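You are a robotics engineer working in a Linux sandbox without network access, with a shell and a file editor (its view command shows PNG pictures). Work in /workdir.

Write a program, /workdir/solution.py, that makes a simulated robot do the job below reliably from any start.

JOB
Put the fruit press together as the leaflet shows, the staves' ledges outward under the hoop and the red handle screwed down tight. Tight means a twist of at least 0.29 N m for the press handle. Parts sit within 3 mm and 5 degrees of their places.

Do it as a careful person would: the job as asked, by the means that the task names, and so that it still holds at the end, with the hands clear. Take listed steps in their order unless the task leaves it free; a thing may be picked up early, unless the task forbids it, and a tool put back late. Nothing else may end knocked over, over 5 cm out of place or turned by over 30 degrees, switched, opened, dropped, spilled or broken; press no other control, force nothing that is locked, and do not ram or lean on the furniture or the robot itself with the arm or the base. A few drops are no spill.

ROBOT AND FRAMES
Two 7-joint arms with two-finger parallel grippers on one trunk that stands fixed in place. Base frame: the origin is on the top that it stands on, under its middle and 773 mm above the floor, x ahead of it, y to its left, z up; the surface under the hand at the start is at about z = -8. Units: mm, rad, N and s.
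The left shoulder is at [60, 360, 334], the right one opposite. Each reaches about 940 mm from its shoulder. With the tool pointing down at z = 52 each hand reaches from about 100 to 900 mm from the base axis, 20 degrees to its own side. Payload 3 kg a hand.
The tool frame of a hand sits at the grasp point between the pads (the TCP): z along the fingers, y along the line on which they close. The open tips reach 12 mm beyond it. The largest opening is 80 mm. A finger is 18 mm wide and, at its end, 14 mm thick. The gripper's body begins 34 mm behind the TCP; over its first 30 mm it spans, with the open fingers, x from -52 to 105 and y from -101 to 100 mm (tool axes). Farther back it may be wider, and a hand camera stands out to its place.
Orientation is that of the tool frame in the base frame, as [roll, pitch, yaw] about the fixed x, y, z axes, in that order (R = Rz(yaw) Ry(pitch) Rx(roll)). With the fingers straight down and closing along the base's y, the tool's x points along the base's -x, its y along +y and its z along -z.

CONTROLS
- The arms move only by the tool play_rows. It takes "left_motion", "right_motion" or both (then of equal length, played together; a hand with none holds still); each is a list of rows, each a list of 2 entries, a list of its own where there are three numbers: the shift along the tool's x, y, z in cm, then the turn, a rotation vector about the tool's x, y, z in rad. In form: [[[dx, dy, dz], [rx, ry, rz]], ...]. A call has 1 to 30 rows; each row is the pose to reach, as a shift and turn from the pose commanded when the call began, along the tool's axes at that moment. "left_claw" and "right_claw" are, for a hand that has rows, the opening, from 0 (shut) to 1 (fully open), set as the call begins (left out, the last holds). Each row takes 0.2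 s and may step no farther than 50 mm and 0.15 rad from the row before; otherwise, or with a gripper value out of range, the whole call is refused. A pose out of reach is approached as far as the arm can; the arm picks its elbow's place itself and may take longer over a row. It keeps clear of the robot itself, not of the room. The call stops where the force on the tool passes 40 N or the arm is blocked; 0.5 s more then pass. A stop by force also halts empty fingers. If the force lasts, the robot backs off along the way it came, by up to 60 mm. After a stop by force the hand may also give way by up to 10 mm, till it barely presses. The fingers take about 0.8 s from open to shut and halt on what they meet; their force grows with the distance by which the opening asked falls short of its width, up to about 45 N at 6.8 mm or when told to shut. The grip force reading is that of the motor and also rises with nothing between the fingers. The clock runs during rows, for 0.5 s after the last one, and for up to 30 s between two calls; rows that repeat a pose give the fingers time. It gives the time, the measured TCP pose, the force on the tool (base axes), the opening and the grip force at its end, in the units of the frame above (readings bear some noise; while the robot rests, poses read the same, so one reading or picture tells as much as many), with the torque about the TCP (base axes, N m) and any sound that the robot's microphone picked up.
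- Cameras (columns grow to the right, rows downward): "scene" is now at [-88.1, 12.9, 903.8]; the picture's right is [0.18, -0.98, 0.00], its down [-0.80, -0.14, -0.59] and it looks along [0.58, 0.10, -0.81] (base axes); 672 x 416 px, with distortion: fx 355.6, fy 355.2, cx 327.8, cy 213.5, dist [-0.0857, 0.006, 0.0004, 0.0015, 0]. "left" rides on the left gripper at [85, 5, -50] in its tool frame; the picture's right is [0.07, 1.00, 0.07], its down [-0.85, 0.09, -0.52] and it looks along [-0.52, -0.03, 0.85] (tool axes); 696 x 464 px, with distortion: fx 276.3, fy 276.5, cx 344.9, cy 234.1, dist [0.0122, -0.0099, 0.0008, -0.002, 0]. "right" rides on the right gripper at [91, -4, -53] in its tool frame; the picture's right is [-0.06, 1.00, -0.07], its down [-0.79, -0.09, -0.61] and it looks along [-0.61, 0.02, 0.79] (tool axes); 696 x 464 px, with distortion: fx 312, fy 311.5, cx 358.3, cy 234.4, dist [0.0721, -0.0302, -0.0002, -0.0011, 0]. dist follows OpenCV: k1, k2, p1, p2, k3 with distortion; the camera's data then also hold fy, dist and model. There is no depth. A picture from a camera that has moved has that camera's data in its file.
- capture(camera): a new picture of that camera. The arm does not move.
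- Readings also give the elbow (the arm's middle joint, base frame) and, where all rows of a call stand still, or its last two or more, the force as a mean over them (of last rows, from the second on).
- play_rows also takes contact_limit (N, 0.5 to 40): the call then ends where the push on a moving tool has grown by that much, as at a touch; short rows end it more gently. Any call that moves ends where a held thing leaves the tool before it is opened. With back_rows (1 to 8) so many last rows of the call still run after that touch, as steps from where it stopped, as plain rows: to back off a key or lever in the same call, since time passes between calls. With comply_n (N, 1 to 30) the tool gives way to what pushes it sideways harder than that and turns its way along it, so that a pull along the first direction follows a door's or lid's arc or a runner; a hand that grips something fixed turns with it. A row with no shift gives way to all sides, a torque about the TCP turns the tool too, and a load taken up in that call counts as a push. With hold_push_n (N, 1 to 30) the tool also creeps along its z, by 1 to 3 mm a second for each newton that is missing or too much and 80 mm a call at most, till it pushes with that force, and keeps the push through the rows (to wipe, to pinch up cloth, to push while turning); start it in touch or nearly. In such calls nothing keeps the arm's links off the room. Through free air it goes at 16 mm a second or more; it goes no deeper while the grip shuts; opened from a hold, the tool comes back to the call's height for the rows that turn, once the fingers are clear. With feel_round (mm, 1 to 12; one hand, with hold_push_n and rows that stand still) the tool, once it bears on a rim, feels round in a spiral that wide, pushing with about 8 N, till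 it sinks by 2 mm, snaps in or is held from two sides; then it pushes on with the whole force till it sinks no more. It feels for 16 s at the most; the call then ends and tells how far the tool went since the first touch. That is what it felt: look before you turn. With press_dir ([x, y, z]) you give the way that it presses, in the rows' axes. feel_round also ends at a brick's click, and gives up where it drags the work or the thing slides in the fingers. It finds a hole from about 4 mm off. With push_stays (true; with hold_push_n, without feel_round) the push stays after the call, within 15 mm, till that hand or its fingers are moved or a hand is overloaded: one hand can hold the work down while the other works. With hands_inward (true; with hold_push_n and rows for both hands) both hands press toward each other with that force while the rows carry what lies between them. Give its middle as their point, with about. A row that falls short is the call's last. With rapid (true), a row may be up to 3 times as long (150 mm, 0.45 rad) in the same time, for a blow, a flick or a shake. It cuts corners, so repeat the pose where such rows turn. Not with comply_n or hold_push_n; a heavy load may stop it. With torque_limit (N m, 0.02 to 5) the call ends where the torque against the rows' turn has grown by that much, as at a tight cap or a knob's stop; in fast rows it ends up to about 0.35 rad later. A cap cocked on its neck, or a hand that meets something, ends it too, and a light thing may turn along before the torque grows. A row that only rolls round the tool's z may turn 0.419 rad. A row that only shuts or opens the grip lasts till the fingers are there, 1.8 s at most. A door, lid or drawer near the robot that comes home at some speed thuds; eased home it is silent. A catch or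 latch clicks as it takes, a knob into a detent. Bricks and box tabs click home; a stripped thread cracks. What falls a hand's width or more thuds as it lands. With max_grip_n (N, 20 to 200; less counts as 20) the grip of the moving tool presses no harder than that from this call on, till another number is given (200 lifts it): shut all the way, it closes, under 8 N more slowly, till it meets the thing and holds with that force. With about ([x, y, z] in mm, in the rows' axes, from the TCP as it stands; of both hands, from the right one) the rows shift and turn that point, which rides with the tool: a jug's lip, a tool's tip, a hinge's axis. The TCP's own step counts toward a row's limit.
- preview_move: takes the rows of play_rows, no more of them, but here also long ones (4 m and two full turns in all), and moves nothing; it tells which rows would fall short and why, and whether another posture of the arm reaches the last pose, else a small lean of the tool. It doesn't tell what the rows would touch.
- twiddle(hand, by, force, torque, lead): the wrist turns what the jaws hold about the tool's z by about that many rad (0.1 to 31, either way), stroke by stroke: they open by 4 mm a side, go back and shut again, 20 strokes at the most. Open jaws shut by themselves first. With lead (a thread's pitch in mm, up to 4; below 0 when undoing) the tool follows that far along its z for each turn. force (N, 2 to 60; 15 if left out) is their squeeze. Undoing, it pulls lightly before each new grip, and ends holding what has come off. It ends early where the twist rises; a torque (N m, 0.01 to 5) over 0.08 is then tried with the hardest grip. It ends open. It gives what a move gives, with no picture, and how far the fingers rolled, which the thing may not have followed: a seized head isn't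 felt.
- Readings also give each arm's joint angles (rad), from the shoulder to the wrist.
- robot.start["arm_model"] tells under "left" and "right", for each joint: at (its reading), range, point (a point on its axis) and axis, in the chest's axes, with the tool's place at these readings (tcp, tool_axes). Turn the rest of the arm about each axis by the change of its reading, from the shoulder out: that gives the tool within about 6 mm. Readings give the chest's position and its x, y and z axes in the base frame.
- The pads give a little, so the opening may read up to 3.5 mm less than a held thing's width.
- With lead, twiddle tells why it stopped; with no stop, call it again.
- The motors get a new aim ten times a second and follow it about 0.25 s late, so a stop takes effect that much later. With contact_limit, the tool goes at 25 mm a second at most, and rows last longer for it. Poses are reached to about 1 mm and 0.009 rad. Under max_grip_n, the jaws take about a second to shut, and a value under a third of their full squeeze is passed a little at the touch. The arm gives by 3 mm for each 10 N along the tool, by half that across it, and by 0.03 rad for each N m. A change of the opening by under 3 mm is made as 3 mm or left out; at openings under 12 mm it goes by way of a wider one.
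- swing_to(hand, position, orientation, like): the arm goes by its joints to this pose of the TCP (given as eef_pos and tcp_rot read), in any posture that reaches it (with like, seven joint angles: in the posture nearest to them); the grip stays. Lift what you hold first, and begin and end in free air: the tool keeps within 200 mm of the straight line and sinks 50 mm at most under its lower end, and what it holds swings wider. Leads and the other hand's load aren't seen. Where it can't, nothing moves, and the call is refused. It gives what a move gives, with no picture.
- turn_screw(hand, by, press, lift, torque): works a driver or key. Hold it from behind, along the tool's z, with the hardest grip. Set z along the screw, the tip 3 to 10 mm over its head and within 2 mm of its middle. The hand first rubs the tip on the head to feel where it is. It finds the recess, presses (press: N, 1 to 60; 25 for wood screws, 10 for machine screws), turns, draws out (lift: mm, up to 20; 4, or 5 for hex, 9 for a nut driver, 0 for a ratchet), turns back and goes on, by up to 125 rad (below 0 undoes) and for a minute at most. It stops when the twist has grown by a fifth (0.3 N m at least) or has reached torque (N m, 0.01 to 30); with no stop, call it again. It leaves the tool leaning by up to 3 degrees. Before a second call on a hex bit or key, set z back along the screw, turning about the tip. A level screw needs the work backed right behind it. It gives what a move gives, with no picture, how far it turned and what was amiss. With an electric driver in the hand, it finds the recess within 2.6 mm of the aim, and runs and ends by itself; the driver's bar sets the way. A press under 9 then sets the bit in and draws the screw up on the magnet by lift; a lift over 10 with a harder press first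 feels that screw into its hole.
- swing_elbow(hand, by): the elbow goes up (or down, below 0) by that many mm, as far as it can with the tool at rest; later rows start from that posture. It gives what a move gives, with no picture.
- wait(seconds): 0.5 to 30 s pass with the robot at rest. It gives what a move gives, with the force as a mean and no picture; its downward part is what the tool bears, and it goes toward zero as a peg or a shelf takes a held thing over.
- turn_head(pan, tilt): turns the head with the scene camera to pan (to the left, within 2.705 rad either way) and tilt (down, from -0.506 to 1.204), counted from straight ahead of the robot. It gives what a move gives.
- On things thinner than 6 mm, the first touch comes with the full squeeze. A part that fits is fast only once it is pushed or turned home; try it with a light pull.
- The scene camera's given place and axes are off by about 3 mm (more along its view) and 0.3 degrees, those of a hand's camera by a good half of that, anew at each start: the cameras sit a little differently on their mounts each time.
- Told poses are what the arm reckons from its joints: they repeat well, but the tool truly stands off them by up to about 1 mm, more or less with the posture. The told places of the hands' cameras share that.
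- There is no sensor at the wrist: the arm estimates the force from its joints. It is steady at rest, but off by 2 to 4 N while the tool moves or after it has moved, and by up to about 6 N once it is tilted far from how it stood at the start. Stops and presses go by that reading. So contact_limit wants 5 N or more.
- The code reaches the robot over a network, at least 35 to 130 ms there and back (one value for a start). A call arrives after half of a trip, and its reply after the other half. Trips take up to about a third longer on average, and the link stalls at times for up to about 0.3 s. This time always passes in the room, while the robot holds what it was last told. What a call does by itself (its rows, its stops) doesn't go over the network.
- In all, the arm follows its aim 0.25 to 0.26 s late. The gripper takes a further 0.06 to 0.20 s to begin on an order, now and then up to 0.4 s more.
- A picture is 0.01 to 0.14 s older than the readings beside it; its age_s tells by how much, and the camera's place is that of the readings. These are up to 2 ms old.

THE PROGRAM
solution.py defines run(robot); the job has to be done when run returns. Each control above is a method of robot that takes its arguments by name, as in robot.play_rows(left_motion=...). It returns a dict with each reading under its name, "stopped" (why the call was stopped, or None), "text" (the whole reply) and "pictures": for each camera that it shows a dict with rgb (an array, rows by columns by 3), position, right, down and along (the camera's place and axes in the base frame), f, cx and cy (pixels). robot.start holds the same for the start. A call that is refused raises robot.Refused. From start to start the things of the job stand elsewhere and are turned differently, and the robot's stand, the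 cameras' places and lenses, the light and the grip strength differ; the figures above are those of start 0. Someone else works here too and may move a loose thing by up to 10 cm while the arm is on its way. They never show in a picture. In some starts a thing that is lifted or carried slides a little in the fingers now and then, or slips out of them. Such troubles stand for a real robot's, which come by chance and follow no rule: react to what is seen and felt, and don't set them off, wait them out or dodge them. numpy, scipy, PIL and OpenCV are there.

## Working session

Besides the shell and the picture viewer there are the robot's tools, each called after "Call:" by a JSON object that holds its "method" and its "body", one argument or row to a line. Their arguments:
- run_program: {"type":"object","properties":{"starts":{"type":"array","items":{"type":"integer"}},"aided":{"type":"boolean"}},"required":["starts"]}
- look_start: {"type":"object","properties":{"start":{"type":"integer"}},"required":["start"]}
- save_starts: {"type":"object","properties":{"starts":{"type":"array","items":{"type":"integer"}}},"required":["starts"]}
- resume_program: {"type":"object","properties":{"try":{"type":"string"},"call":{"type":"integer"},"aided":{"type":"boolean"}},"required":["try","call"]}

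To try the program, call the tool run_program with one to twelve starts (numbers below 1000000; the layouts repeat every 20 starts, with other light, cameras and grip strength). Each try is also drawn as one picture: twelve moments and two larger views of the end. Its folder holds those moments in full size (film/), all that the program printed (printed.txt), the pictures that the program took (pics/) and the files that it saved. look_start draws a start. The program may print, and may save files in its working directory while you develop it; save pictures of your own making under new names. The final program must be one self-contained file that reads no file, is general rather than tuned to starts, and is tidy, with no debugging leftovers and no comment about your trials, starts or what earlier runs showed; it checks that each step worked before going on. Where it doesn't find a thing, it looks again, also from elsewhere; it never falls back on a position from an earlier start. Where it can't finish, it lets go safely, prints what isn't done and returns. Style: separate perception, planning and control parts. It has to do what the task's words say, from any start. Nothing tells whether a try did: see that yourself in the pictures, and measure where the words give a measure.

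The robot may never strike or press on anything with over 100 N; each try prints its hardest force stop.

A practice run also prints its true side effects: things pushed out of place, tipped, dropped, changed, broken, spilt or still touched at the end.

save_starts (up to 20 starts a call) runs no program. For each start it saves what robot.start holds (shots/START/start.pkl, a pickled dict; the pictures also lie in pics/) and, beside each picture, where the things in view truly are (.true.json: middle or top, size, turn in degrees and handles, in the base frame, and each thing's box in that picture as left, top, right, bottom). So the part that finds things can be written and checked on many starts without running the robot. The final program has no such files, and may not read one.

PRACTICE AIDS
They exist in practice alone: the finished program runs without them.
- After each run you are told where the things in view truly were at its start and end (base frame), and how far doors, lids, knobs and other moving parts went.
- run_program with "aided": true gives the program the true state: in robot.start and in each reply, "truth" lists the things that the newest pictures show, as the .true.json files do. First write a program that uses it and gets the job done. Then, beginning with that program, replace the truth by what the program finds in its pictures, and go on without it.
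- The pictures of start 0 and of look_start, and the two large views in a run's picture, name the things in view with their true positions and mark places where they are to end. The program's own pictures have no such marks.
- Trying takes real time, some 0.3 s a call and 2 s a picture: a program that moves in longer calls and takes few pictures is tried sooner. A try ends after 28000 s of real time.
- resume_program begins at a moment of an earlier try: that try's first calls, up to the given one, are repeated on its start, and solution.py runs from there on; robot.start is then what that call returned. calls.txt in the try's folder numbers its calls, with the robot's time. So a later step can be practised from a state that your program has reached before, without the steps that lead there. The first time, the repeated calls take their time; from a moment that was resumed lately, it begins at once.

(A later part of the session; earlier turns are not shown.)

```bash
cd /workdir && cat src/c_vision.py src/d_finding.py
```

```text
# ======================================================================================================
# Perception: cameras and edge fitting
# ======================================================================================================

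def sample(image, pixels, how=cv2.INTER_LINEAR, border=cv2.BORDER_CONSTANT):
    """The image at a two-dimensional array of pixel places."""
    return cv2.remap(image, np.ascontiguousarray(pixels, np.float32), None, how, borderMode=border)


def edge_field(image, floor):
    """Per pixel, the edge normal as a doubled-angle vector, nearing length 1 well above the floor."""
    gx = cv2.Sobel(image, cv2.CV_32F, 1, 0, scale=1 / 8)
    gy = cv2.Sobel(image, cv2.CV_32F, 0, 1, scale=1 / 8)
    xx, yy, xy = (cv2.transform(product, np.ones((1, 3))) for product in (gx * gx, gy * gy, gx * gy))
    return np.dstack([xx - yy, 2 * xy]) / (xx + yy + np.float32(floor) ** 2)[..., None]


def doubled_normal(tangents):
    """What edge_field holds on a sharp edge that runs along these tangents."""
    u, v = tangents[..., 0], tangents[..., 1]
    return np.stack([v * v - u * u, -2 * u * v], -1) / (u * u + v * v + 1e-9)[..., None]


class View:
    """A picture, the camera that took it and the fingers that stand in its way."""

    def __init__(self, picture, fingers=None, mount_error=Pose()):
        axes = np.stack([picture["right"], picture["down"], picture["along"]], 1)
        self.told = Pose(picture["position"], turn(rotvec(axes)))
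        self.pose = self.told @ mount_error
        self.focal = np.array([picture["f"], picture.get("fy", picture["f"])], float)
        self.centre = np.array([picture["cx"], picture["cy"]], float)
        self.dist = [float(k) for k in picture.get("dist", [0] * 5)]
        self.fingers = fingers
        rgb = np.asarray(picture["rgb"], np.float32)
        self.image = cv2.GaussianBlur(rgb, (0, 0), 0.7)
        self.light = cv2.GaussianBlur((rgb / 255) ** 2.2, (0, 0), 0.7)  # blur does not shift edges in linear light
        self.size = np.array(self.image.shape[1::-1])
        self.toned = 100 * np.log(self.image + 40)
        self.field = edge_field(self.toned, 5.0)

    def remounted(self, mount_error):
        view = copy.copy(self)
        view.pose = self.told @ mount_error
        return view

    def project(self, points):
        local = self.pose.local(points)
        depth = np.maximum(local[..., 2], 1)
        x, y = local[..., 0] / depth, local[..., 1] / depth
        k1, k2, p1, p2, k3 = self.dist
        r = x * x + y * y
        near = r < 3
        gain = 1 + near * r * (k1 + r * (k2 + r * k3))
        u = x * gain + near * (2 * p1 * x * y + p2 * (r + 2 * x * x))
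        v = y * gain + near * (2 * p2 * x * y + p1 * (r + 2 * y * y))
        return np.stack([u, v], -1) * self.focal + self.centre

    def shows(self, points, blockers=(), border=6):
        """Which points lie in the picture with neither a finger nor a blocker before them."""
        pixels = self.project(points)
        shown = ((pixels > border) & (pixels < self.size - 1 - border)).all(1)
        for thing in [*blockers, *([self.fingers] if self.fingers else [])]:
            shown &= ~thing.shape.hides(thing.local(points), thing.local(self.pose.p), 0.8)
        return shown

    def colours(self, points):
        return sample(self.image, self.project(points)[None], border=cv2.BORDER_REPLICATE)[0]

    def support(self, points, tangents):
        """How well the picture shows edges at a two-dimensional array of points, from -1 to 1."""
        pixels = self.project(points)
        return (sample(self.field, pixels) * doubled_normal(self.project(points + 0.3 * tangents) - pixels)).sum(2)

    def lines(self):
        """The longer straight lines in brightness or hue, each as the two sight rays to its ends."""
        red, green, blue = cv2.split(self.toned)
        detector = cv2.createLineSegmentDetector(cv2.LSD_REFINE_NONE)
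        for grey in (1.4 * (green - 385), 68 + 2 * (red - blue), 128 + 3 * (green - blue)):
            lines = detector.detect(grey.clip(0, 255).astype(np.uint8))[0]
            for ends in [] if lines is None else lines.reshape(-1, 2, 2):
                if norm(ends[1] - ends[0]) > 28:
                    flat = cv2.undistortPoints((ends - self.centre) / self.focal, np.eye(3), np.array(self.dist))
                    yield np.c_[flat[:, 0], (1, 1)] @ self.pose.R.T

    def visible_edges(self, thing, blockers=()):
        edges = thing.shape.edges_seen(thing.local(self.pose.p))
        return edges[self.shows(thing.world(edges[:, 0]), blockers)]

    def measure(self, thing, edges, reach):
        """Looks across each edge, so many pixels to both sides: place, normal and strength of what it meets."""
        points = thing.world(edges[:, 0])
        at = self.project(points)
        along = unit(self.project(points + 0.2 * edges[:, 1] @ thing.pose.R.T) - at)
        normal = along[:, ::-1] * (1, -1)
        lighter = np.sign(((self.project(points + 0.2 * edges[:, 2] @ thing.pose.R.T) - at) * normal).sum(1))
        steps = np.arange(-reach - 1, reach + 1.01, 0.5)
        across = at[:, None] + normal[:, None] * steps[:, None]
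        profile = sum(sample(self.light, across + k * along[:, None], cv2.INTER_CUBIC, cv2.BORDER_REPLICATE)
                      for k in (-1, 0, 1)) / 3
        change = profile[:, 2:] - profile[:, :-2]
        slope = norm(change) * (change.sum(2) * lighter[:, None] >= 0)
        before, peak, after, steps = slope[:, :-2], slope[:, 1:-1], slope[:, 2:], steps[2:-2]
        contrast = peak / np.sqrt(norm(profile[:, 2:-2]) + 0.005)
        strength = contrast ** 2 / (contrast ** 2 + 0.045 ** 2) * ((peak >= before) & (peak >= after))
        best = np.argmax(strength * np.sqrt(contrast) * np.exp(-(steps / reach) ** 2), 1)
        before, peak, after, strength = (a[np.arange(len(at)), best] for a in (before, peak, after, strength))
        offset = steps[best] + 0.25 * np.clip((after - before) / (2 * peak - before - after + 1e-6), -1, 1)
        return at + normal * offset[:, None], normal, strength


def nudged(thing, step, frame):
    """The thing after a shift (step[:3]) and a turn (step[3:6]) in the given frame."""
    return thing.at(thing.pose.turned(turn(frame.R @ step[3:6]), frame.p).shifted(frame.R @ step[:3]))


def edge_score(thing, views, blockers=()):
    """The share of the thing's visible edges that the pictures show, from about 0 to 1."""
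    return _step_scores(thing, views, blockers, np.zeros((1, 6)), thing.pose, 400)[0]


def _step_scores(thing, views, blockers, steps, frame, points, seen_as=None):
    rotations = (frame.R @ turn(steps[:, 3:]) @ frame.R.T).transpose(0, 2, 1)
    origins = frame(steps[:, :3])[:, None]
    total, count = np.zeros(len(steps)), 0
    for view in views:
        edges = view.visible_edges(seen_as or thing, blockers)
        weight = len(edges)
        if weight:
            edges = edges[np.unique(np.linspace(0, weight - 1, points).astype(int))]
            places = (thing.world(edges[:, 0]) - frame.p) @ rotations + origins
            total += weight * view.support(places, edges[:, 1] @ thing.pose.R.T @ rotations).mean(1)
            count += weight
    return total / (count + 5)


def search(thing, views, spread, blockers=(), frame=None, tries=1000):
    """The best-scoring pose within the spread (three shifts, three turns) round the thing's own."""
    frame, spread = frame or thing.pose, np.array(spread, float)
    random = np.random.default_rng(0)
    steps = random.uniform(-1, 1, (tries, 6)) * spread
    steps[:tries // 3] *= np.linspace(0, 1, tries // 3)[:, None]
    best = thing
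    for narrowing in (0.25, 0.14, 0.08, 0.04, 0.02, 0.0):
        scores = _step_scores(thing, views, blockers, steps, frame, 40 + 80 // len(views), best)
        kept = steps[np.argsort(-scores)[:25]]
        best = nudged(thing, kept[0], frame)
        tried = np.repeat(kept, 12, 0) + random.normal(size=(300, 6)) * spread * narrowing
        steps = np.clip(np.concatenate([kept, tried]), -spread, spread)
    best.score = edge_score(best, views, blockers)
    return best


def solve_edges(arrange, prior, blockers, reaches):
    """Robust least squares of edge distances. arrange(x) gives the thing and the views for the unknowns
    x, which are expected within the prior of 0."""
    prior = np.array(prior, float)
    free = np.diag(prior)[prior > 0]
    x = np.zeros(len(free))
    for reach in reaches:
        thing, views = arrange(x @ free)
        edges = [view.visible_edges(thing, blockers) for view in views]
        found = [view.measure(thing, e, reach) for view, e in zip(views, edges) if len(e)]
        if not found:
            break
        place, normal, strength = (np.concatenate(a) for a in zip(*found))

        def misses(x):
            thing, views = arrange(x @ free)
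            pixels = np.concatenate([view.project(thing.world(e[:, 0])) for view, e in zip(views, edges)])
            return ((pixels - place) * normal).sum(1)

        miss = misses(x)
        slopes = np.stack([(misses(x + 1e-3 * k) - miss) / 1e-3 for k in np.eye(len(x))], 1)
        step = np.zeros(len(x))
        for _ in range(6):
            weighted = slopes.T * strength / (1 + ((miss + slopes @ step) / (0.25 * reach)) ** 2)
            step = -np.linalg.solve(weighted @ slopes + np.eye(len(x)), weighted @ miss + x)
        x = x + step
    return x @ free


def refine(thing, views, prior, blockers=(), frame=None, reaches=(3, 2, 2, 1.5)):
    """The nearby pose that lays the thing's edges on those of the pictures, to a part of a pixel."""
    frame = frame or thing.pose
    step = solve_edges(lambda x: (nudged(thing, x, frame), views), prior, blockers, reaches)
    fitted = nudged(thing, step, frame)
    fitted.score = edge_score(fitted, views, blockers)
    return fitted


def fit(thing, views, spread, blockers=(), frame=None, tries=1000):
    return refine(search(thing, views, spread, blockers, frame, tries), views, spread, blockers, frame)


class PlanView:
    """A view redrawn as a map of level planes, in which a shape's upward edges are looked for all over."""

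    def __init__(self, view, centre, half_size, cell=1.25):
        self.view, self.cell, self.sight = view, cell, centre - view.pose.p
        ticks = np.arange(-half_size, half_size, cell)
        self.grid = np.stack([*np.meshgrid(centre[0] + ticks, centre[1] + ticks), np.zeros((len(ticks),) * 2)], -1)
        self.fields = {}

    def drawn(self, image, z):
        return sample(image, self.view.project(self.grid + z * Z))

    def field(self, z):
        if z not in self.fields:
            self.fields[z] = edge_field(cv2.GaussianBlur(self.drawn(self.view.toned, z), (0, 0), 0.7), 4.0)
        return self.fields[z]

    def response(self, thing):
        """For each cell, the score of the thing's upward edges if its origin stood there."""
        edges = thing.shape.edges_seen(thing.local(thing.pose.p + 1e5 * Z))
        points, tangents = thing.world(edges[:, 0]), edges[:, 1] @ thing.pose.R.T
        upward = (np.abs(tangents[:, 2]) < 0.95) & (thing.distance(points + Z) > 0.3)
        points, normals = points[upward], doubled_normal(tangents - tangents[:, 2:] * self.sight / self.sight[2])[upward]
        cells = np.round((points - thing.pose.p)[:, :2] / self.cell).astype(int)
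        heights = 3 * np.round(points[:, 2] / 3)
        half, total = np.abs(cells).max(), 0
        for z in np.unique(heights):
            kernel = np.zeros((2 * half + 1, 2 * half + 1, 2), np.float32)
            np.add.at(kernel, tuple((cells[heights == z, ::-1] + half).T), normals[heights == z])
            for k in (0, 1):
                total = total + cv2.filter2D(self.field(z)[..., k], -1, kernel[..., k], borderType=cv2.BORDER_CONSTANT)
        return total / len(points)

    def peaks(self, scores, count, spacing):
        """The cells of the highest local peaks of a map of scores."""
        size = 2 * int(spacing / self.cell) + 1
        rows, columns = np.nonzero((scores >= cv2.dilate(scores, np.ones((size, size)))) & (scores > 0.05))
        order = np.argsort(-scores[rows, columns])[:count]
        return list(zip(rows[order], columns[order]))

    def scan(self, things, count):
        """The likeliest places for any of these things, which differ in height or turn."""
        scores = np.stack([self.response(thing) for thing in things])
        found = []
        for cell in self.peaks(scores.max(0), count, 12):
            best = int(np.argmax(scores[(slice(None), *cell)]))
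            pose = things[best].pose
            found.append(things[best].at(Pose(self.grid[cell] + pose.p[2] * Z, pose.R)))
            found[-1].score = scores[(best, *cell)]
        return found


# ======================================================================================================
# Perception: finding the things of the job
# ======================================================================================================

def best_first(things):
    return sorted(things, key=lambda thing: -thing.score)


def without_doubles(things, known=()):
    """The things, best first, but for those that fill much the same room as a better or a known one."""
    kept = []
    for thing in best_first(things):
        if all((other.distance(thing.cloud) < 2).mean() < 0.35 for other in [*known, *kept]):
            kept.append(thing)
    return kept


def find_pan(view, centre, scales):
    """The pan's rough pose in one picture, to within a whole number of slots, or None."""
    guesses = [Thing(PAN, Pose(centre[2] * Z, turn(k * np.pi / 20 * Z)), s) for k in range(4) for s in scales]
    found = PlanView(view, centre, 300).scan(guesses, 1)
    return found[0] if found and found[0].score > 0.2 else None


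def best_turn(thing, angles, views, blockers=(), riders=()):
    """The turn about its own axis that shows a nearly round thing's spout, lugs or wings, and its riders
    (shapes with their seats on it)."""
    def score(turned):
        return sum(edge_score(part, views, blockers) for part in [turned, *(turned.rider(*r) for r in riders)])
    return max((thing.at(thing.pose @ Pose(R=turn(angle * Z))) for angle in angles), key=score)


def calibrate(pan, views, scale_doubt):
    """The pan's pose and scale, and how the camera truly sits on the hand, from views from several sides."""
    def mount_error(x):
        return Pose(x[7:10], turn(x[10:]))

    def arrange(x):
        moved = nudged(pan, x, pan.pose)
        moved.scale += x[6]
        return moved, [view.remounted(mount_error(x)) for view in views]

    prior = [20, 20, 20, 0, 0, 0.2, scale_doubt, 4, 4, 6, 0.008, 0.008, 0.008]
    solution = solve_edges(arrange, prior, (), (8, 6, 4, 3, 2, 1.5, 1.5))
    fitted, corrected = arrange(solution)
    fitted = best_turn(fitted, np.arange(SLOTS) * 2 * np.pi / SLOTS, corrected)
    fitted.score = min(edge_score(fitted, [view]) for view in corrected)
    return fitted, mount_error(solution)


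def find_mat(views, pan, centre):
    """The mat near the centre, if there is one. Each of its sides is slid onto the two edges of the rim."""
    guesses = [Thing(MAT, Pose(pan.pose.p[2] * Z, turn(angle * Z)), scale)
               for angle in np.arange(-0.42, 0.43, 0.035) for scale in np.arange(0.88, 1.06, 0.03)]
    shifts, (points, tangents, outward) = np.arange(-12, 12, 0.5), MAT.edges.transpose(1, 0, 2)
    for mat in PlanView(views[0], centre, 360, 3.0).scan(guesses, 1):
        mat = refine(mat, views, (5, 5, 0, 0, 0, 0.05), reaches=(5, 4, 3))
        support = np.mean([view.support(mat.world(points + (shifts[:, None, None] + rim) * outward),
                                        tangents @ mat.pose.R.T) for view in views for rim in (0, MAT_RIM)], 0)
        sides = support.reshape(len(shifts), 4, -1).mean(2)
        if sides.max(0).mean() > 0.35:
            return Thing(mat_shape(MAT_REACHES + shifts[sides.argmax(0)]), mat.pose, mat.scale)
    return None


def ledge_darkness(stave, views, blockers=()):
    """How much darker than the wood the ledge is, from 0 to 1, in each view that it is turned to."""
    ledge = stave.world([[7.2, -2.5, 56], [7.2, 2.5, 56]])
    wood = stave.world([[0, 0, z] for z in (30, 44, 72, 78, 84)])
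    blockers = [Thing(SLAT, stave.pose, stave.scale), *blockers]
    return [1 - view.colours(ledge)[:, 0].max() / (np.median(view.colours(wood)[:, 0]) + 1)
            for view in views if view.shows(ledge, blockers).all()]


def with_ledge_found(stave, views, blockers=(), trust=0.0):
    """The stave turned the way round that puts its ledge on the dark spot; the given way starts with that
    trust. A ledge that cannot be seen lies underneath and props up its end."""
    def evidence(way):
        darkness = np.clip(ledge_darkness(way, views, blockers) or [0.15], 0, 0.55)
        return darkness.mean() + 0.05 * way.pose.z[2] + trust * (way is stave)
    flipped = [stave.at(stave.pose.turned(turn(np.pi * axis), stave.middle)) for axis in stave.pose.R.T]
    return max([stave, *flipped], key=evidence)


def find_standing_staves(views, pan, centre, blockers):
    """Upright staves on the mat whose ledges face the cameras: each dark spot is tried as a ledge."""
    foot = pan.pose.p[2] + MAT.height * pan.scale
    tried, found = [], []
    for view in views:
        plan = PlanView(view, centre, 290)
        red = plan.drawn(view.toned, foot + (LEDGE_TOP - 2) * pan.scale)[..., 0]
        disc = cv2.getStructuringElement(cv2.MORPH_ELLIPSE, (15, 15))
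        dark = cv2.morphologyEx(cv2.GaussianBlur(red, (0, 0), 1.2), cv2.MORPH_BLACKHAT, disc) / 100
        for cell in plan.peaks(cv2.GaussianBlur(dark, (0, 0), 2) * (cv2.erode(red, disc) > 0), 45, 8):
            spot = plan.grid[cell] + foot * Z
            if apart(spot, pan.pose.p) > 95 * pan.scale and all(apart(spot, other) > 3 for other in tried):
                tried.append(spot)
                guess = Thing(STAVE, Pose(spot - 7 * X), pan.scale)
                guess = search(guess, views, (5, 4, 2, 0, 0, 0.9), blockers, Pose(spot), 400)
                if guess.score > 0.25 and max(ledge_darkness(guess, views), default=0) > 0.45:
                    found.append(guess)
    staves = []
    for guess in best_first(found):
        if all(apart(guess.middle, stave.middle) > 12 for stave in staves):
            stave = refine(guess, views, (3, 3, 3, 0, 0, 0.2), [*blockers, *staves])
            if stave.score > 0.42:
                staves.append(stave)
    return staves


def straight_edges(views, centre, radius):
    """Straight edges in space, up to a stave's length, as frames with z along them and their lengths. The
    ends of each line in a picture are tried at all heights against the other pictures; best first."""
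    heights = centre[2] + np.array(list(itertools.product(np.arange(0, 130, 2.5), repeat=2)))
    found = []
    for view in views:
        for sight in view.lines():
            ends = view.pose.p + sight * ((heights - view.pose.p[2]) / sight[:, 2])[..., None]
            lengths = norm(ends[:, 1] - ends[:, 0])
            ends = ends[(lengths > 40) & (lengths < 95) & (apart(ends.mean(1), centre) < radius)]
            if len(ends) and sight[:, 2].max() < -0.3:
                spans = ends[:, 1:] - ends[:, :1]
                points = ends[:, :1] + spans * np.linspace(0.05, 0.95, 8)[:, None]
                scores = np.mean([other.support(points, unit(spans)).mean(1).clip(0) ** 2
                                  for other in views if other is not view], 0)
                best = np.argmax(scores)
                frame, length = Pose(ends[best].mean(0), swing(Z, spans[best, 0])), norm(spans[best, 0])
                beyond = frame(np.outer((-1, 1), 95 - length / 2 + np.arange(0, 24, 4))[..., None] * Z)
                runs_on = np.mean([other.support(beyond, frame.z).mean(1) for other in views], 0).max()
                if scores[best] > 0.15 and runs_on < 0.45:
                    found.append((scores[best] * length, frame, length))
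    return [edge[1:] for edge in sorted(found, key=lambda edge: -edge[0])]


def find_any_staves(views, pan, centre, radius, blockers):
    """Staves however they lie: a slat is rolled round and slid along each straight edge."""
    long_edge = Pose(pan.scale * np.array([4.4, 12.95, 45]))
    tried, found = [], []
    for frame, length in straight_edges(views, centre, radius):
        ends = frame(np.outer((-0.4, 0.4), length * Z))
        explained = any(thing.distance(ends).max() < 4 for thing in [*blockers, *found])
        repeated = any((np.abs(other.local(ends)) < (2, 2, 60)).all() for other in tried)
        if explained or repeated or len(tried) >= 70:
            continue
        tried.append(frame)
        spread = (0, 0, abs(STAVE.height * pan.scale - length) / 2 + 5, 0, 0, np.pi)
        poses = [frame @ Pose(R=turn(flip * X)) @ long_edge.inverse() for flip in (0, np.pi)]
        stave = best_first(search(Thing(STAVE, pose, pan.scale), views, spread, (), frame, 500) for pose in poses)[0]
        for _ in range(2):
            if stave.score > 0.28:
                stave = fit(stave, views, (3, 3, 10, 0.06, 0.06, 0.2), blockers, stave.centred, 500)
        if stave.score > 0.5 and stave.lowest > centre[2] - 3 and has_own_colour(stave, views):
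            found.append(stave)
    staves = []
    for stave in without_doubles(found, blockers):
        others = [*blockers, *staves]
        staves.append(refine(with_ledge_found(stave, views, others), views, (1, 1, 1, 0.03, 0.03, 0.1), others))
    return [stave for stave in staves if stave.score > 0.54]


def has_own_colour(thing, views):
    """Tells a stave from a stretch of a mat's rim, and the red handle from the yellow washer."""
    if thing.shape is STAVE:
        strips = [thing.world([[0, y, z] for z in (10, 25, 40, 70, 82)]) for y in (-9, 0, 9)]
        colours = np.array([np.median(view.colours(strip), 0) for view in views for strip in strips])
        return np.mean(colours[:, 0] > 1.1 * colours[:, 2]) > 0.7
    if thing.shape not in (HANDLE, WASHER):
        return True
    probes = thing.world(10 * level(np.arange(8) * np.pi / 4) + thing.shape.height * Z)
    colours = np.concatenate([view.colours(probes)[view.shows(probes)] for view in views])
    if not len(colours):
        return False
    red, green, blue = np.median(colours, 0)
    yellow = green - blue > 0.27 * (red - blue)
    return min(green, blue) < 0.75 * red and yellow == (thing.shape is WASHER)


def fit_lying(thing, views, spread, blockers):
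    """Where a loose thing lies. A small one is taken as level unless the pictures speak clearly against it."""
    levelled = thing.at(thing.pose.turned(swing(thing.pose.z, Z), thing.middle))
    flat = fit(levelled, views, np.multiply(spread, (1, 1, 1, 0, 0, 1)), blockers, Pose(thing.middle), 500)
    tilted = fit(thing, views, spread, blockers, Pose(thing.middle)) if any(spread[3:5]) else flat
    return tilted if tilted.score > flat.score + 0.05 * (thing.shape is not HOOP) else flat


def find_parts(shape, plans, pan, blockers, heights=(6,), tilt=0.0):
    """The parts of this shape that lie at about these heights and this tilt, but not on the spindle."""
    views, table = [plan.view for plan in plans], pan.pose.p[2]
    turns = np.arange(24 if tilt else 12 if shape in (HOOP, HANDLE, HOLDER) else 1) * np.pi / 12
    count, wobble = (14, 0.0) if shape is HOLDER else (5 + len(heights), 0.3)
    lying = Thing(shape, Pose(R=turn(tilt * Y)), pan.scale)
    guesses = [lying.at(Pose((table + z - lying.lowest) * Z, turn(a * Z)) @ lying.pose) for a in turns for z in heights]
    tried, found = [], []
    for spot in best_first(spot for plan in plans for spot in plan.scan(guesses, count)):
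        free = apart(spot.pose.p, pan.pose.p) > (12 if spot.lowest > table + 10 else 90)
        if free and len(tried) < count and all(norm(spot.pose.p - other) > 10 for other in tried):
            tried.append(spot.pose.p)
            part = fit_lying(spot, views, (8, 8, 9, wobble, wobble, 0.2 * (len(turns) > 1)), blockers)
            if part.score > 0.3 and shape in (HOOP, HANDLE):
                part = best_turn(part, np.arange(48) * np.pi / 48, views, blockers)
                part = refine(part, views, (2, 2, 2, 0, 0, 0.1), blockers)
            if part.score > 0.42 and part.lowest > table - 6 and has_own_colour(part, views):
                found.append(part)
    return without_doubles(found)


def fit_held(thing, views, tool, blockers=()):
    """Where a held thing is. It can slide along the pads and swivel between them."""
    held = fit(thing, views, (2, 1.5, 2, 0.03, 0.06, 0.06), blockers, tool, 400)
    slid = fit(thing, views, (8, 2, 10, 0.05, 0.35, 0.1), blockers, tool, 2500)
    return slid if slid.score > held.score + 0.04 else held


def fit_offered(stave, views, giver):
    """Where a stave is that the giver's fingers took as it lay; it may also have rolled between them."""
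    stave = fit(stave, views, (4, 4, 8, 0.15, 0.15, 0.6), [giver], stave.centred, 4000)
    return fit_held(with_ledge_found(stave, views, [giver], 0.2), views, giver.pose, [giver])


def fit_seated(goal, views, blockers):
    """Where a part is that was put on the press. It may have caught on its way down."""
    tilt = 0.14 if goal.shape in (HOOP, PLATE) else 0.06
    turning = 1.6 if goal.shape is HANDLE else 0.15 * (goal.shape in (STAVE, HOOP))
    home = fit(goal, views, (1, 1, 2, 0.03, 0.03, turning), blockers, tries=500)
    high = fit(goal.at(goal.pose.shifted(7 * Z)), views, (1.5, 1.5, 7, tilt, tilt, turning), blockers, tries=1500)
    return high if high.score > home.score + 0.03 else home
```

```bash
cd /workdir/dev && cat lg && cat L.py && cat sub.py && cat exp.py && ./lg 027_48 440 490 210
```

```text
#!/bin/sh
# lg run_start from to
d=/workdir/runs/$(echo $1 | sed 's/_/_start/')
awk -v a=$2 -v b=$3 '{n=substr($1,2)+0; if (n>=a && n<=b) print}' $d/log.txt | grep -v 'fit find' | sed "s/  */ /g; s/play_ //; s/'//g; s/, / /g; s/{} //; s/stopped in //" | cut -c1-${4:-210}
from lib import *
SH={s.name:s for s in (HOLDER,SLAT,PAN,STAVE,HOOP,HANDLE,DRAIN,PLATE,BLOCK,WASHER)}
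def T(t): return Thing(SH[t[0]],Pose(t[1],t[2]),t[3],t[4])
class Log:
    def __init__(s,name):
        s.d=name if '/' in name else '/workdir/runs/%s_start%s'%tuple(name.split('_')); s.name=s.d.split('/')[-1].replace('start',''); s.L=pickle.load(open(s.d+'/log.pkl','rb')); s.calls=s.L['calls']; s.fits=s.L['fits']; s.c={}
    def view(s,n):
        if n not in s.c:
            h,p,R,w,mp,mR=s.L['views'][n]; o=s.calls[n-1][2]; pic=dict(o['pictures'][h]); pic['rgb']=cv2.imread(s.d+'/c%04d.png'%n)[:,:,::-1]
            v=View(pic,Thing(finger_shape(w),Pose(p,R)),Pose(mp,mR)); v.n=n; v.rgb=pic['rgb']; v.tool=Pose(p,R); v.truth=o.get('truth'); v.hand=h
            if len(s.c)>12: s.c.pop(next(iter(s.c)))
            s.c[n]=v
        return s.c[n]
    def truth(s,n): return s.calls[n-1][2].get('truth') or []
def logs(*runs): return [Log(d) for r in runs for d in sorted(glob.glob('/workdir/runs/%s_*'%r),key=lambda d:int(d.split('start')[1])) if os.path.exists(d+'/log.pkl')]
if __name__=='__main__':
    # L.py scale cols run_start:n[:crop] ...
    sc,cols=float(sys.argv[1]),int(sys.argv[2]); ims=[]
    for a in sys.argv[3:]:
        a=a.split(':'); l=Log(a[0])
        for n in map(int,a[1].split(',')):
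            n=min(k for k in l.L['views'] if k>=n); v=l.view(n); F=[f for f in l.fits if n in f[2] and f[0]<=n+6 and (f[4][4]>.42 or not f[1].startswith(('find','fit_ly'))) and f[4][0] in SH]
            crop=None if len(a)<3 or not a[2] else (170,90,530,450) if a[2]=='c' else tuple(map(int,a[2].split(',')))
            P=[T(f[4]).world(v.visible_edges(T(f[4]),[T(b) for b in f[5] if b[0] in SH])[:,0]) for f in F] if len(a)<4 else []
            im=draw(v,P,sc,crop); cv2.putText(im,'%s:%d '%(a[0],n)+' '.join('%s %.2f'%(f[4][0][:3],f[4][4]) for f in F[:6]),(3,13),0,.45,(0,255,0),1); ims.append(im)
    montage(ims,cols)
def sub(f,*pairs):
    p='/workdir/src/'+[x for x in __import__('os').listdir('/workdir/src') if x.startswith(f+'_')][0]; s=open(p).read()
    for a,b in zip(pairs[::2],pairs[1::2]):
        assert s.count(a)==1,(s.count(a),a); s=s.replace(a,b)
    open(p,'w').write(s)
# exp.py run_start call < snippet   : solution.py that restores the job's state and runs exp(job)
from L import *
import base64
l=Log(sys.argv[1]); n=int(sys.argv[2]); snippet=sys.stdin.read() or 'def exp(job): finish(job)\n'
st={'mount':{}, 'err':{}, 'pan':{}}
for h in ('left','right'):
    o=l.L['start']; p=o['pictures'][h]; tool=Pose(o[h+'_eef_pos'],Rotation.from_euler('xyz',o[h+'_tcp_rot']).as_matrix())
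    m=tool.inverse()@Pose(p['position'],turn(rotvec(np.stack([p['right'],p['down'],p['along']],1)))); st['mount'][h]=(m.p.tolist(),m.R.tolist())
for k,v in l.L['views'].items():
    if k<=n: st['err'][v[0]]=(v[4].tolist(),v[5].tolist())
for f in l.fits:
    if f[0]<=n and f[4][0]=='pan': st['pan']['last']=st['pan'][l.L['views'][f[2][0]][0]]=(f[4][1].tolist(),f[4][2].tolist(),float(f[4][3]))
    if f[0]<=n and f[1]=='fit_held':
        ih=Pose(*l.L['views'][f[2][0]][1:3]).inverse()@T(f[4]).pose; st['ih']=(ih.p.tolist(),ih.R.tolist())
st['done']=[int(x.split()[2]) for x in open(l.d+'/log.txt') if ' STEP ' in x and int(x[1:x.index(']')])<=n][-1]
src=''.join(open(f).read() for f in sorted(glob.glob('/workdir/src/[a-z]_*.py')))
src+='''
_ST=%r
def TR(job,*names):
    v=job.arm.look(); t=_LOG['calls'][-1][2].get('truth') or []
    return [(x['name'].split()[-1],x['centre'],x['tilt'],x['foot_top_z']) for x in t if any(a in x['name'] for a in names)]
def _run(robot):
    pics={}
    for h in ('left','right'):
        o=robot.start; c=Pose(o[h+'_eef_pos'],Rotation.from_euler('xyz',o[h+'_tcp_rot']).as_matrix())@Pose(*_ST['mount'][h])
        pics[h]=dict(position=c.p,right=c.x,down=c.y,along=c.z,f=300,cx=0,cy=0,rgb=np.zeros((8,8,3),np.uint8))
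    robot.start=dict(robot.start,pictures=pics)
    job=Job(robot)
    for arm in (job.left,job.right):
        if arm.name in _ST['err']: arm.mount_error=Pose(*_ST['err'][arm.name])
        if arm.name in _ST['pan']: p=_ST['pan'][arm.name]; job.table_heights[arm]=p[0][2]
        if robot.start[arm.name+'_finger_force']>10: arm.load_width=arm.width; arm.load=Thing(job.to_do[_ST['done']][0],Pose(*_ST['ih']),p[2]); job.arm=arm
    job.done,job.to_do=job.to_do[:_ST['done']],job.to_do[_ST['done']:]
    p=_ST['pan']['last']; job.pan=Thing(PAN,Pose(p[0],p[1]),p[2])
    exp(job)
'''%st+snippet
open('/workdir/solution.py','w').write(src)
[440] capture left
[440] fit fit_lying handle 0.72 [661.38 261.16 3.62] moved [0.45 0.16 0.16] tilt 0.0 yaw 75.7
[440] fit fit_lying handle 0.73 [661.51 260.94 3.53] moved [-0.12 -0.65 -0.27] tilt 1.1 yaw 75.8
[440] fit look_closely handle 0.73 [661.63 261.25 4.19] moved [0.25 0.09 0.57] tilt 0.0 yaw 75.4
[440] GRIP left handle purpose 0 cost -1.2 w 25.4 open 41.4 depth 15.2 at [ 0. -0. 14.53] lean 0.00
[441] l 2 t=777 [662.0 261.2 38.6] [3.138 -0.002 0.97] F [-0.7 0.1 -1.3] Tz 0.0 w 41.6 0.1 q [0.3 0.7 -0.2 2.0 0.2 0.5 -2.1] 
[442] l 8 {act_limit: 7} t=779 [662.0 260.9 17.8] [3.138 -0.002 0.97] F [0.5 -0.1 0.1] Tz 0.17 w 41.6 0.1 q [0.4 0.7 -0.2 1.9 0.2 0.5 -2.2] 
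[443] l 1 {left_claw: 0.0} t=780 [661.9 261.0 17.6] [3.138 -0.002 0.97] F [0.3 0.0 0.0] Tz 0.17 w 25.3 38.1 q [0.4 0.7 -0.2 1.9 0.2 0.5 -2.2] 
[444] l 17 t=784 [568.8 70.7 181.1] [3.138 -0.011 0.752] F [0.0 0.4 0.1] Tz 0.19 w 0.0 27.8 q [0.6 0.3 -0.1 2.1 0.0 0.7 -1.9] row 14 (left hand): the held thing left the tool; the commanded pose is now the meas
[444] PRINT handle: it slipped out of the fingers
[445] l 1 {left_claw: 0.07} t=784 [569.0 70.1 181.0] [3.138 -0.011 0.752] F [-0.1 0.3 -0.1] Tz 0.14 w 6.1 0.0 q [0.6 0.3 -0.1 2.1 0.0 0.7 -1.9] 
[446] l 1 t=785 [568.7 70.5 190.3] [3.138 -0.011 0.752] F [0.8 -0.6 -0.6] Tz 0.08 w 6.1 0.0 q [0.6 0.3 -0.1 2.1 0.0 0.8 -1.9] 
[447] l 20 {left_claw: 1.0} t=790 [551.5 33.8 229.4] [-3.141 -0.021 -3.14] F [0.9 0.4 0.1] Tz -0.01 w 79.4 0.0 q [0.9 0.3 -0.4 2.0 0.1 0.9 0.5] 
[448] l 9 {left_claw: 1.0} t=793 [543.5 17.6 245.7] [3.14 -0.026 -2.08] F [0.3 0.3 -0.4] Tz 0.0 w 79.4 0.2 q [1.0 0.2 -0.4 2.0 0.2 0.9 1.6] 
[449] l 2 t=794 [543.5 17.7 245.6] [3.14 -0.026 -2.082] F [0.3 0.3 -0.4] Tz 0.0 w 79.4 0.0 q [1.0 0.2 -0.4 2.0 0.2 0.9 1.6] 
[450] capture left
[451] l 13 {left_claw: 1.0} t=797 [511.2 80.8 246.5] [3.14 -0.03 2.901] F [1.1 0.1 -0.1] Tz 0.12 w 79.4 0.0 q [0.9 0.1 -0.4 2.2 0.0 0.9 0.3] 
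[452] l 2 t=798 [511.3 80.7 246.4] [3.14 -0.03 2.903] F [1.1 0.1 -0.2] Tz 0.11 w 79.4 0.1 q [0.9 0.1 -0.4 2.2 0.0 0.9 0.3] 
[453] capture left
[454] l 14 {left_claw: 1.0} t=802 [569.6 128.8 245.9] [3.142 -0.029 1.501] F [0.3 -0.6 0.1] Tz -0.01 w 79.4 0.1 q [0.8 0.2 -0.4 2.1 0.0 0.9 -1.2] 
[455] l 2 t=803 [569.6 128.8 245.9] [3.142 -0.029 1.501] F [0.3 -0.6 0.1] Tz 0.0 w 79.4 0.1 q [0.8 0.2 -0.4 2.1 0.0 0.9 -1.2] 
[456] capture left
[457] l 14 {left_claw: 1.0} t=806 [626.1 80.0 245.5] [-3.136 -0.026 0.101] F [-1.1 0.0 -0.1] Tz 0.0 w 79.4 0.0 q [0.7 0.3 -0.2 1.9 0.1 0.9 -2.6] 
[458] l 2 t=807 [626.0 80.1 245.6] [-3.136 -0.026 0.103] F [-1.1 0.0 -0.1] Tz 0.0 w 79.4 0.1 q [0.7 0.3 -0.2 1.9 0.1 0.9 -2.6] 
[459] capture left
[459] fit fit_lying handle 0.43 [569.35 104.27 -0.03] moved [-0.23 -0.59 1.45] tilt 0.0 yaw 50.5
[459] fit fit_lying handle 0.64 [565.96 109.85 1.6 ] moved [-0.47 0.69 1.16] tilt 23.5 yaw 55.4
[460] l 15 {left_claw: 0.52} t=823 [577.3 93.4 201.8] [-2.834 -0.279 1.318] F [0.0 -1.4 0.8] Tz 0.19 w 41.4 0.1 q [0.9 0.5 -0.4 1.7 0.0 1.3 -1.3] 
[461] l 17 {act_limit: 9} t=830 [576.5 94.1 45.2] [-2.834 -0.279 1.318] F [0.1 -1.2 0.1] Tz 0.24 w 41.4 0.0 q [0.8 0.8 -0.4 1.8 0.1 1.0 -1.3] 
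[462] l 2 t=831 [576.6 94.1 45.4] [-2.834 -0.279 1.318] F [0.2 -1.2 0.1] Tz 0.24 w 41.4 0.1 q [0.8 0.8 -0.4 1.8 0.1 1.0 -1.3] 
[463] capture left
[463] fit fit_lying handle 0.56 [566.09 111.16 3.1 ] moved [0.6 0.28 0.88] tilt 21.6 yaw 57.7
[463] fit look_closely handle 0.61 [565.55 109.5 1.07] moved [-0.54 -1.66 -2.04] tilt 22.3 yaw 57.7
[463] GRIP left handle purpose 0 cost 1.5 w 25.4 open 41.4 depth 8.6 at [ 0. -0. 21.67] lean 0.39
[464] l 2 t=832 [576.2 97.6 39.2] [-2.833 -0.243 1.344] F [0.0 -0.9 -0.7] Tz 0.15 w 41.4 0.0 q [0.8 0.8 -0.3 1.8 0.1 1.0 -1.3] 
[465] l 8 {act_limit: 7} t=834 [571.0 103.5 20.1] [-2.836 -0.243 1.344] F [1.9 0.4 2.0] Tz 0.14 w 41.6 1.2 q [0.8 0.8 -0.3 1.8 0.1 1.0 -1.3] 
[466] l 1 {left_claw: 0.0} t=836 [570.4 103.5 19.0] [-2.829 -0.241 1.342] F [0.0 0.0 0.4] Tz 0.09 w 25.3 37.7 q [0.8 0.8 -0.3 1.8 0.1 1.0 -1.3] 
[467] l 19 t=840 [506.0 -54.9 195.5] [-3.135 -0.002 0.602] F [0.9 -1.0 -1.6] Tz 0.15 w 25.3 38.3 q [0.9 0.4 -0.2 2.0 0.1 0.8 -1.8] 
[468] l 2 t=841 [505.9 -55.2 186.8] [-3.135 -0.004 0.602] F [1.3 -0.2 -1.2] Tz 0.01 w 25.3 37.5 q [0.9 0.4 -0.2 2.0 0.1 0.8 -1.8] 
[469] capture left
[469] fit fit_held handle 0.41 [505.72 -54.98 166.97] moved [0.19 0.54 0.37] tilt 4.3 yaw 17.1
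[469] fit fit_held handle 0.40 [506.62 -54.78 169.78] moved [0.59 0.59 0.51] tilt 7.7 yaw 14.5
[469] fit track_pan pan 0.73 [505.6 -54.95 -3.89] moved [ 0.21 -0.04 0. ] tilt 0.0 yaw 6.2
[470] l 2 t=842 [506.7 -53.6 168.8] [3.121 0.063 0.599] F [0.7 0.3 -1.3] Tz 0.19 w 25.3 37.8 q [0.9 0.4 -0.1 2.0 0.2 0.8 -1.9] 
[471] l 7 {act_limit: 6} t=844 [506.7 -54.0 147.2] [3.121 0.063 0.6] F [0.0 -0.8 -1.3] Tz 0.15 w 25.3 38.0 q [0.9 0.4 -0.2 2.0 0.2 0.7 -1.9] 
[472] l 1 {left_claw: 0.49} t=846 [506.7 -54.0 147.2] [3.121 0.063 0.6] F [0.0 -0.8 -0.5] Tz 0.16 w 39.1 0.1 q [0.9 0.4 -0.2 2.0 0.2 0.7 -1.9] 
[473] l 2 t=846 [506.4 -54.1 171.0] [3.121 0.063 0.6] F [0.1 -0.1 -2.4] Tz -0.02 w 39.1 0.0 q [0.9 0.4 -0.2 2.0 0.2 0.8 -1.9] 
[474] capture left
[474] fit track_pan pan 0.72 [505.39 -54.83 -3.89] moved [-0.03 -0.07 0. ] tilt 0.0 yaw 6.2
[474] fit fit_seated handle 0.49 [506.45 -54.62 127.01] moved [0.06 0.13 0.04] tilt 1.5 yaw 3.8
[474] fit fit_seated handle 0.56 [507.09 -53.28 127.9 ] moved [0.64 0.17 0.67] tilt 3.9 yaw 14.4
[475] l 10 {left_claw: 1.0} t=849 [502.3 -41.9 285.5] [-3.14 0.021 1.501] F [1.1 1.0 -0.7] Tz 0.05 w 80.0 0.0 q [1.0 0.2 -0.3 2.0 0.1 1.0 -1.0] 
[476] l 2 t=851 [502.5 -41.8 285.4] [-3.14 0.021 1.499] F [1.2 1.0 -0.7] Tz 0.05 w 80.0 0.1 q [1.0 0.2 -0.3 2.0 0.1 1.0 -1.0] 
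[477] capture left
[478] l 12 {left_claw: 1.0} t=854 [517.1 -47.2 284.8] [-3.138 0.019 0.302] F [0.7 0.0 -2.0] Tz -0.09 w 80.0 0.1 q [0.9 0.2 -0.2 1.9 0.1 1.0 -2.2] 
[479] l 2 t=855 [517.1 -47.2 285.0] [-3.138 0.019 0.302] F [0.8 0.0 -2.1] Tz -0.08 w 80.0 0.2 q [0.9 0.2 -0.2 1.9 0.1 1.0 -2.2] 
[480] capture left
[480] fit track_pan pan 0.72 [505.68 -54.99 -3.89] moved [ 0. -0.19 0. ] tilt 0.0 yaw 6.2
[480] fit fit_seated handle 0.56 [506.2 -54.57 127.15] moved [-0.25 -0.29 1.1 ] tilt 1.8 yaw 14.7
[480] fit fit_seated handle 0.56 [505.59 -54.32 127.48] moved [-0.77 -0.25 0.35] tilt 4.3 yaw 14.5
[481] l 6 {left_claw: 1.0} t=857 [505.7 -55.2 190.5] [3.14 -0.002 0.253] F [1.3 -0.2 0.3] Tz 0.07 w 80.0 0.1 q [0.9 0.4 -0.1 2.0 0.1 0.8 -2.2] 
[482] l 4 {act_limit: 9} t=859 [506.2 -55.0 170.2] [3.14 0.0 0.253] F [2.0 -0.7 0.3] Tz 0.17 w 80.0 0.1 q [0.9 0.4 -0.2 2.0 0.1 0.8 -2.2] 
[483] l 2 t=860 [506.2 -55.1 170.2] [3.14 0.0 0.253] F [2.0 -0.7 0.3] Tz 0.17 w 80.0 0.1 q [0.9 0.4 -0.2 2.0 0.1 0.8 -2.2] 
[484] l 6 t=861 [506.4 -55.3 145.3] [3.14 0.0 0.253] F [0.9 -0.5 0.3] Tz 0.1 w 80.0 0.1 q [0.9 0.4 -0.2 2.0 0.1 0.7 -2.2] 
[485] l 8 t=864 [505.9 -55.4 145.0] [3.14 -0.003 -2.88] F [-0.1 0.2 -1.1] Tz 0.08 w 80.0 0.0 q [1.4 0.6 -0.7 2.0 0.5 0.8 0.7] 
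[486] l 1 {left_claw: 0.0} t=865 [506.2 -54.9 145.4] [3.138 -0.003 -2.884] F [0.3 1.0 -0.4] Tz 0.1 w 25.5 38.0 q [1.4 0.6 -0.7 2.0 0.5 0.8 0.7] 
[487] l 3 t=866 [506.2 -54.9 145.3] [3.14 -0.003 -2.884] F [-2.4 2.8 8.3] Tz 0.09 w 25.5 37.6 q [1.4 0.6 -0.7 2.0 0.5 0.8 0.7] 
[488] l 6 {que_limit: 0.45} t=868 [505.6 -55.3 145.1] [3.141 0.0 2.615] F [-1.9 3.7 7.8] Tz 0.11 w 25.5 38.2 q [1.3 0.5 -0.6 2.0 0.4 0.8 -0.0] 
[489] l 6 {que_limit: 0.45} t=870 [505.6 -55.3 144.9] [3.141 0.004 1.827] F [-2.2 0.1 8.6] Tz 0.18 w 25.5 37.8 q [1.2 0.5 -0.4 2.0 0.3 0.7 -0.8] 
[490] l 6 {que_limit: 0.45} t=872 [505.5 -55.2 144.9] [3.14 0.0 1.039] F [-2.3 1.1 7.4] Tz 0.15 w 25.5 37.6 q [1.0 0.4 -0.3 2.0 0.2 0.7 -1.5] 
```

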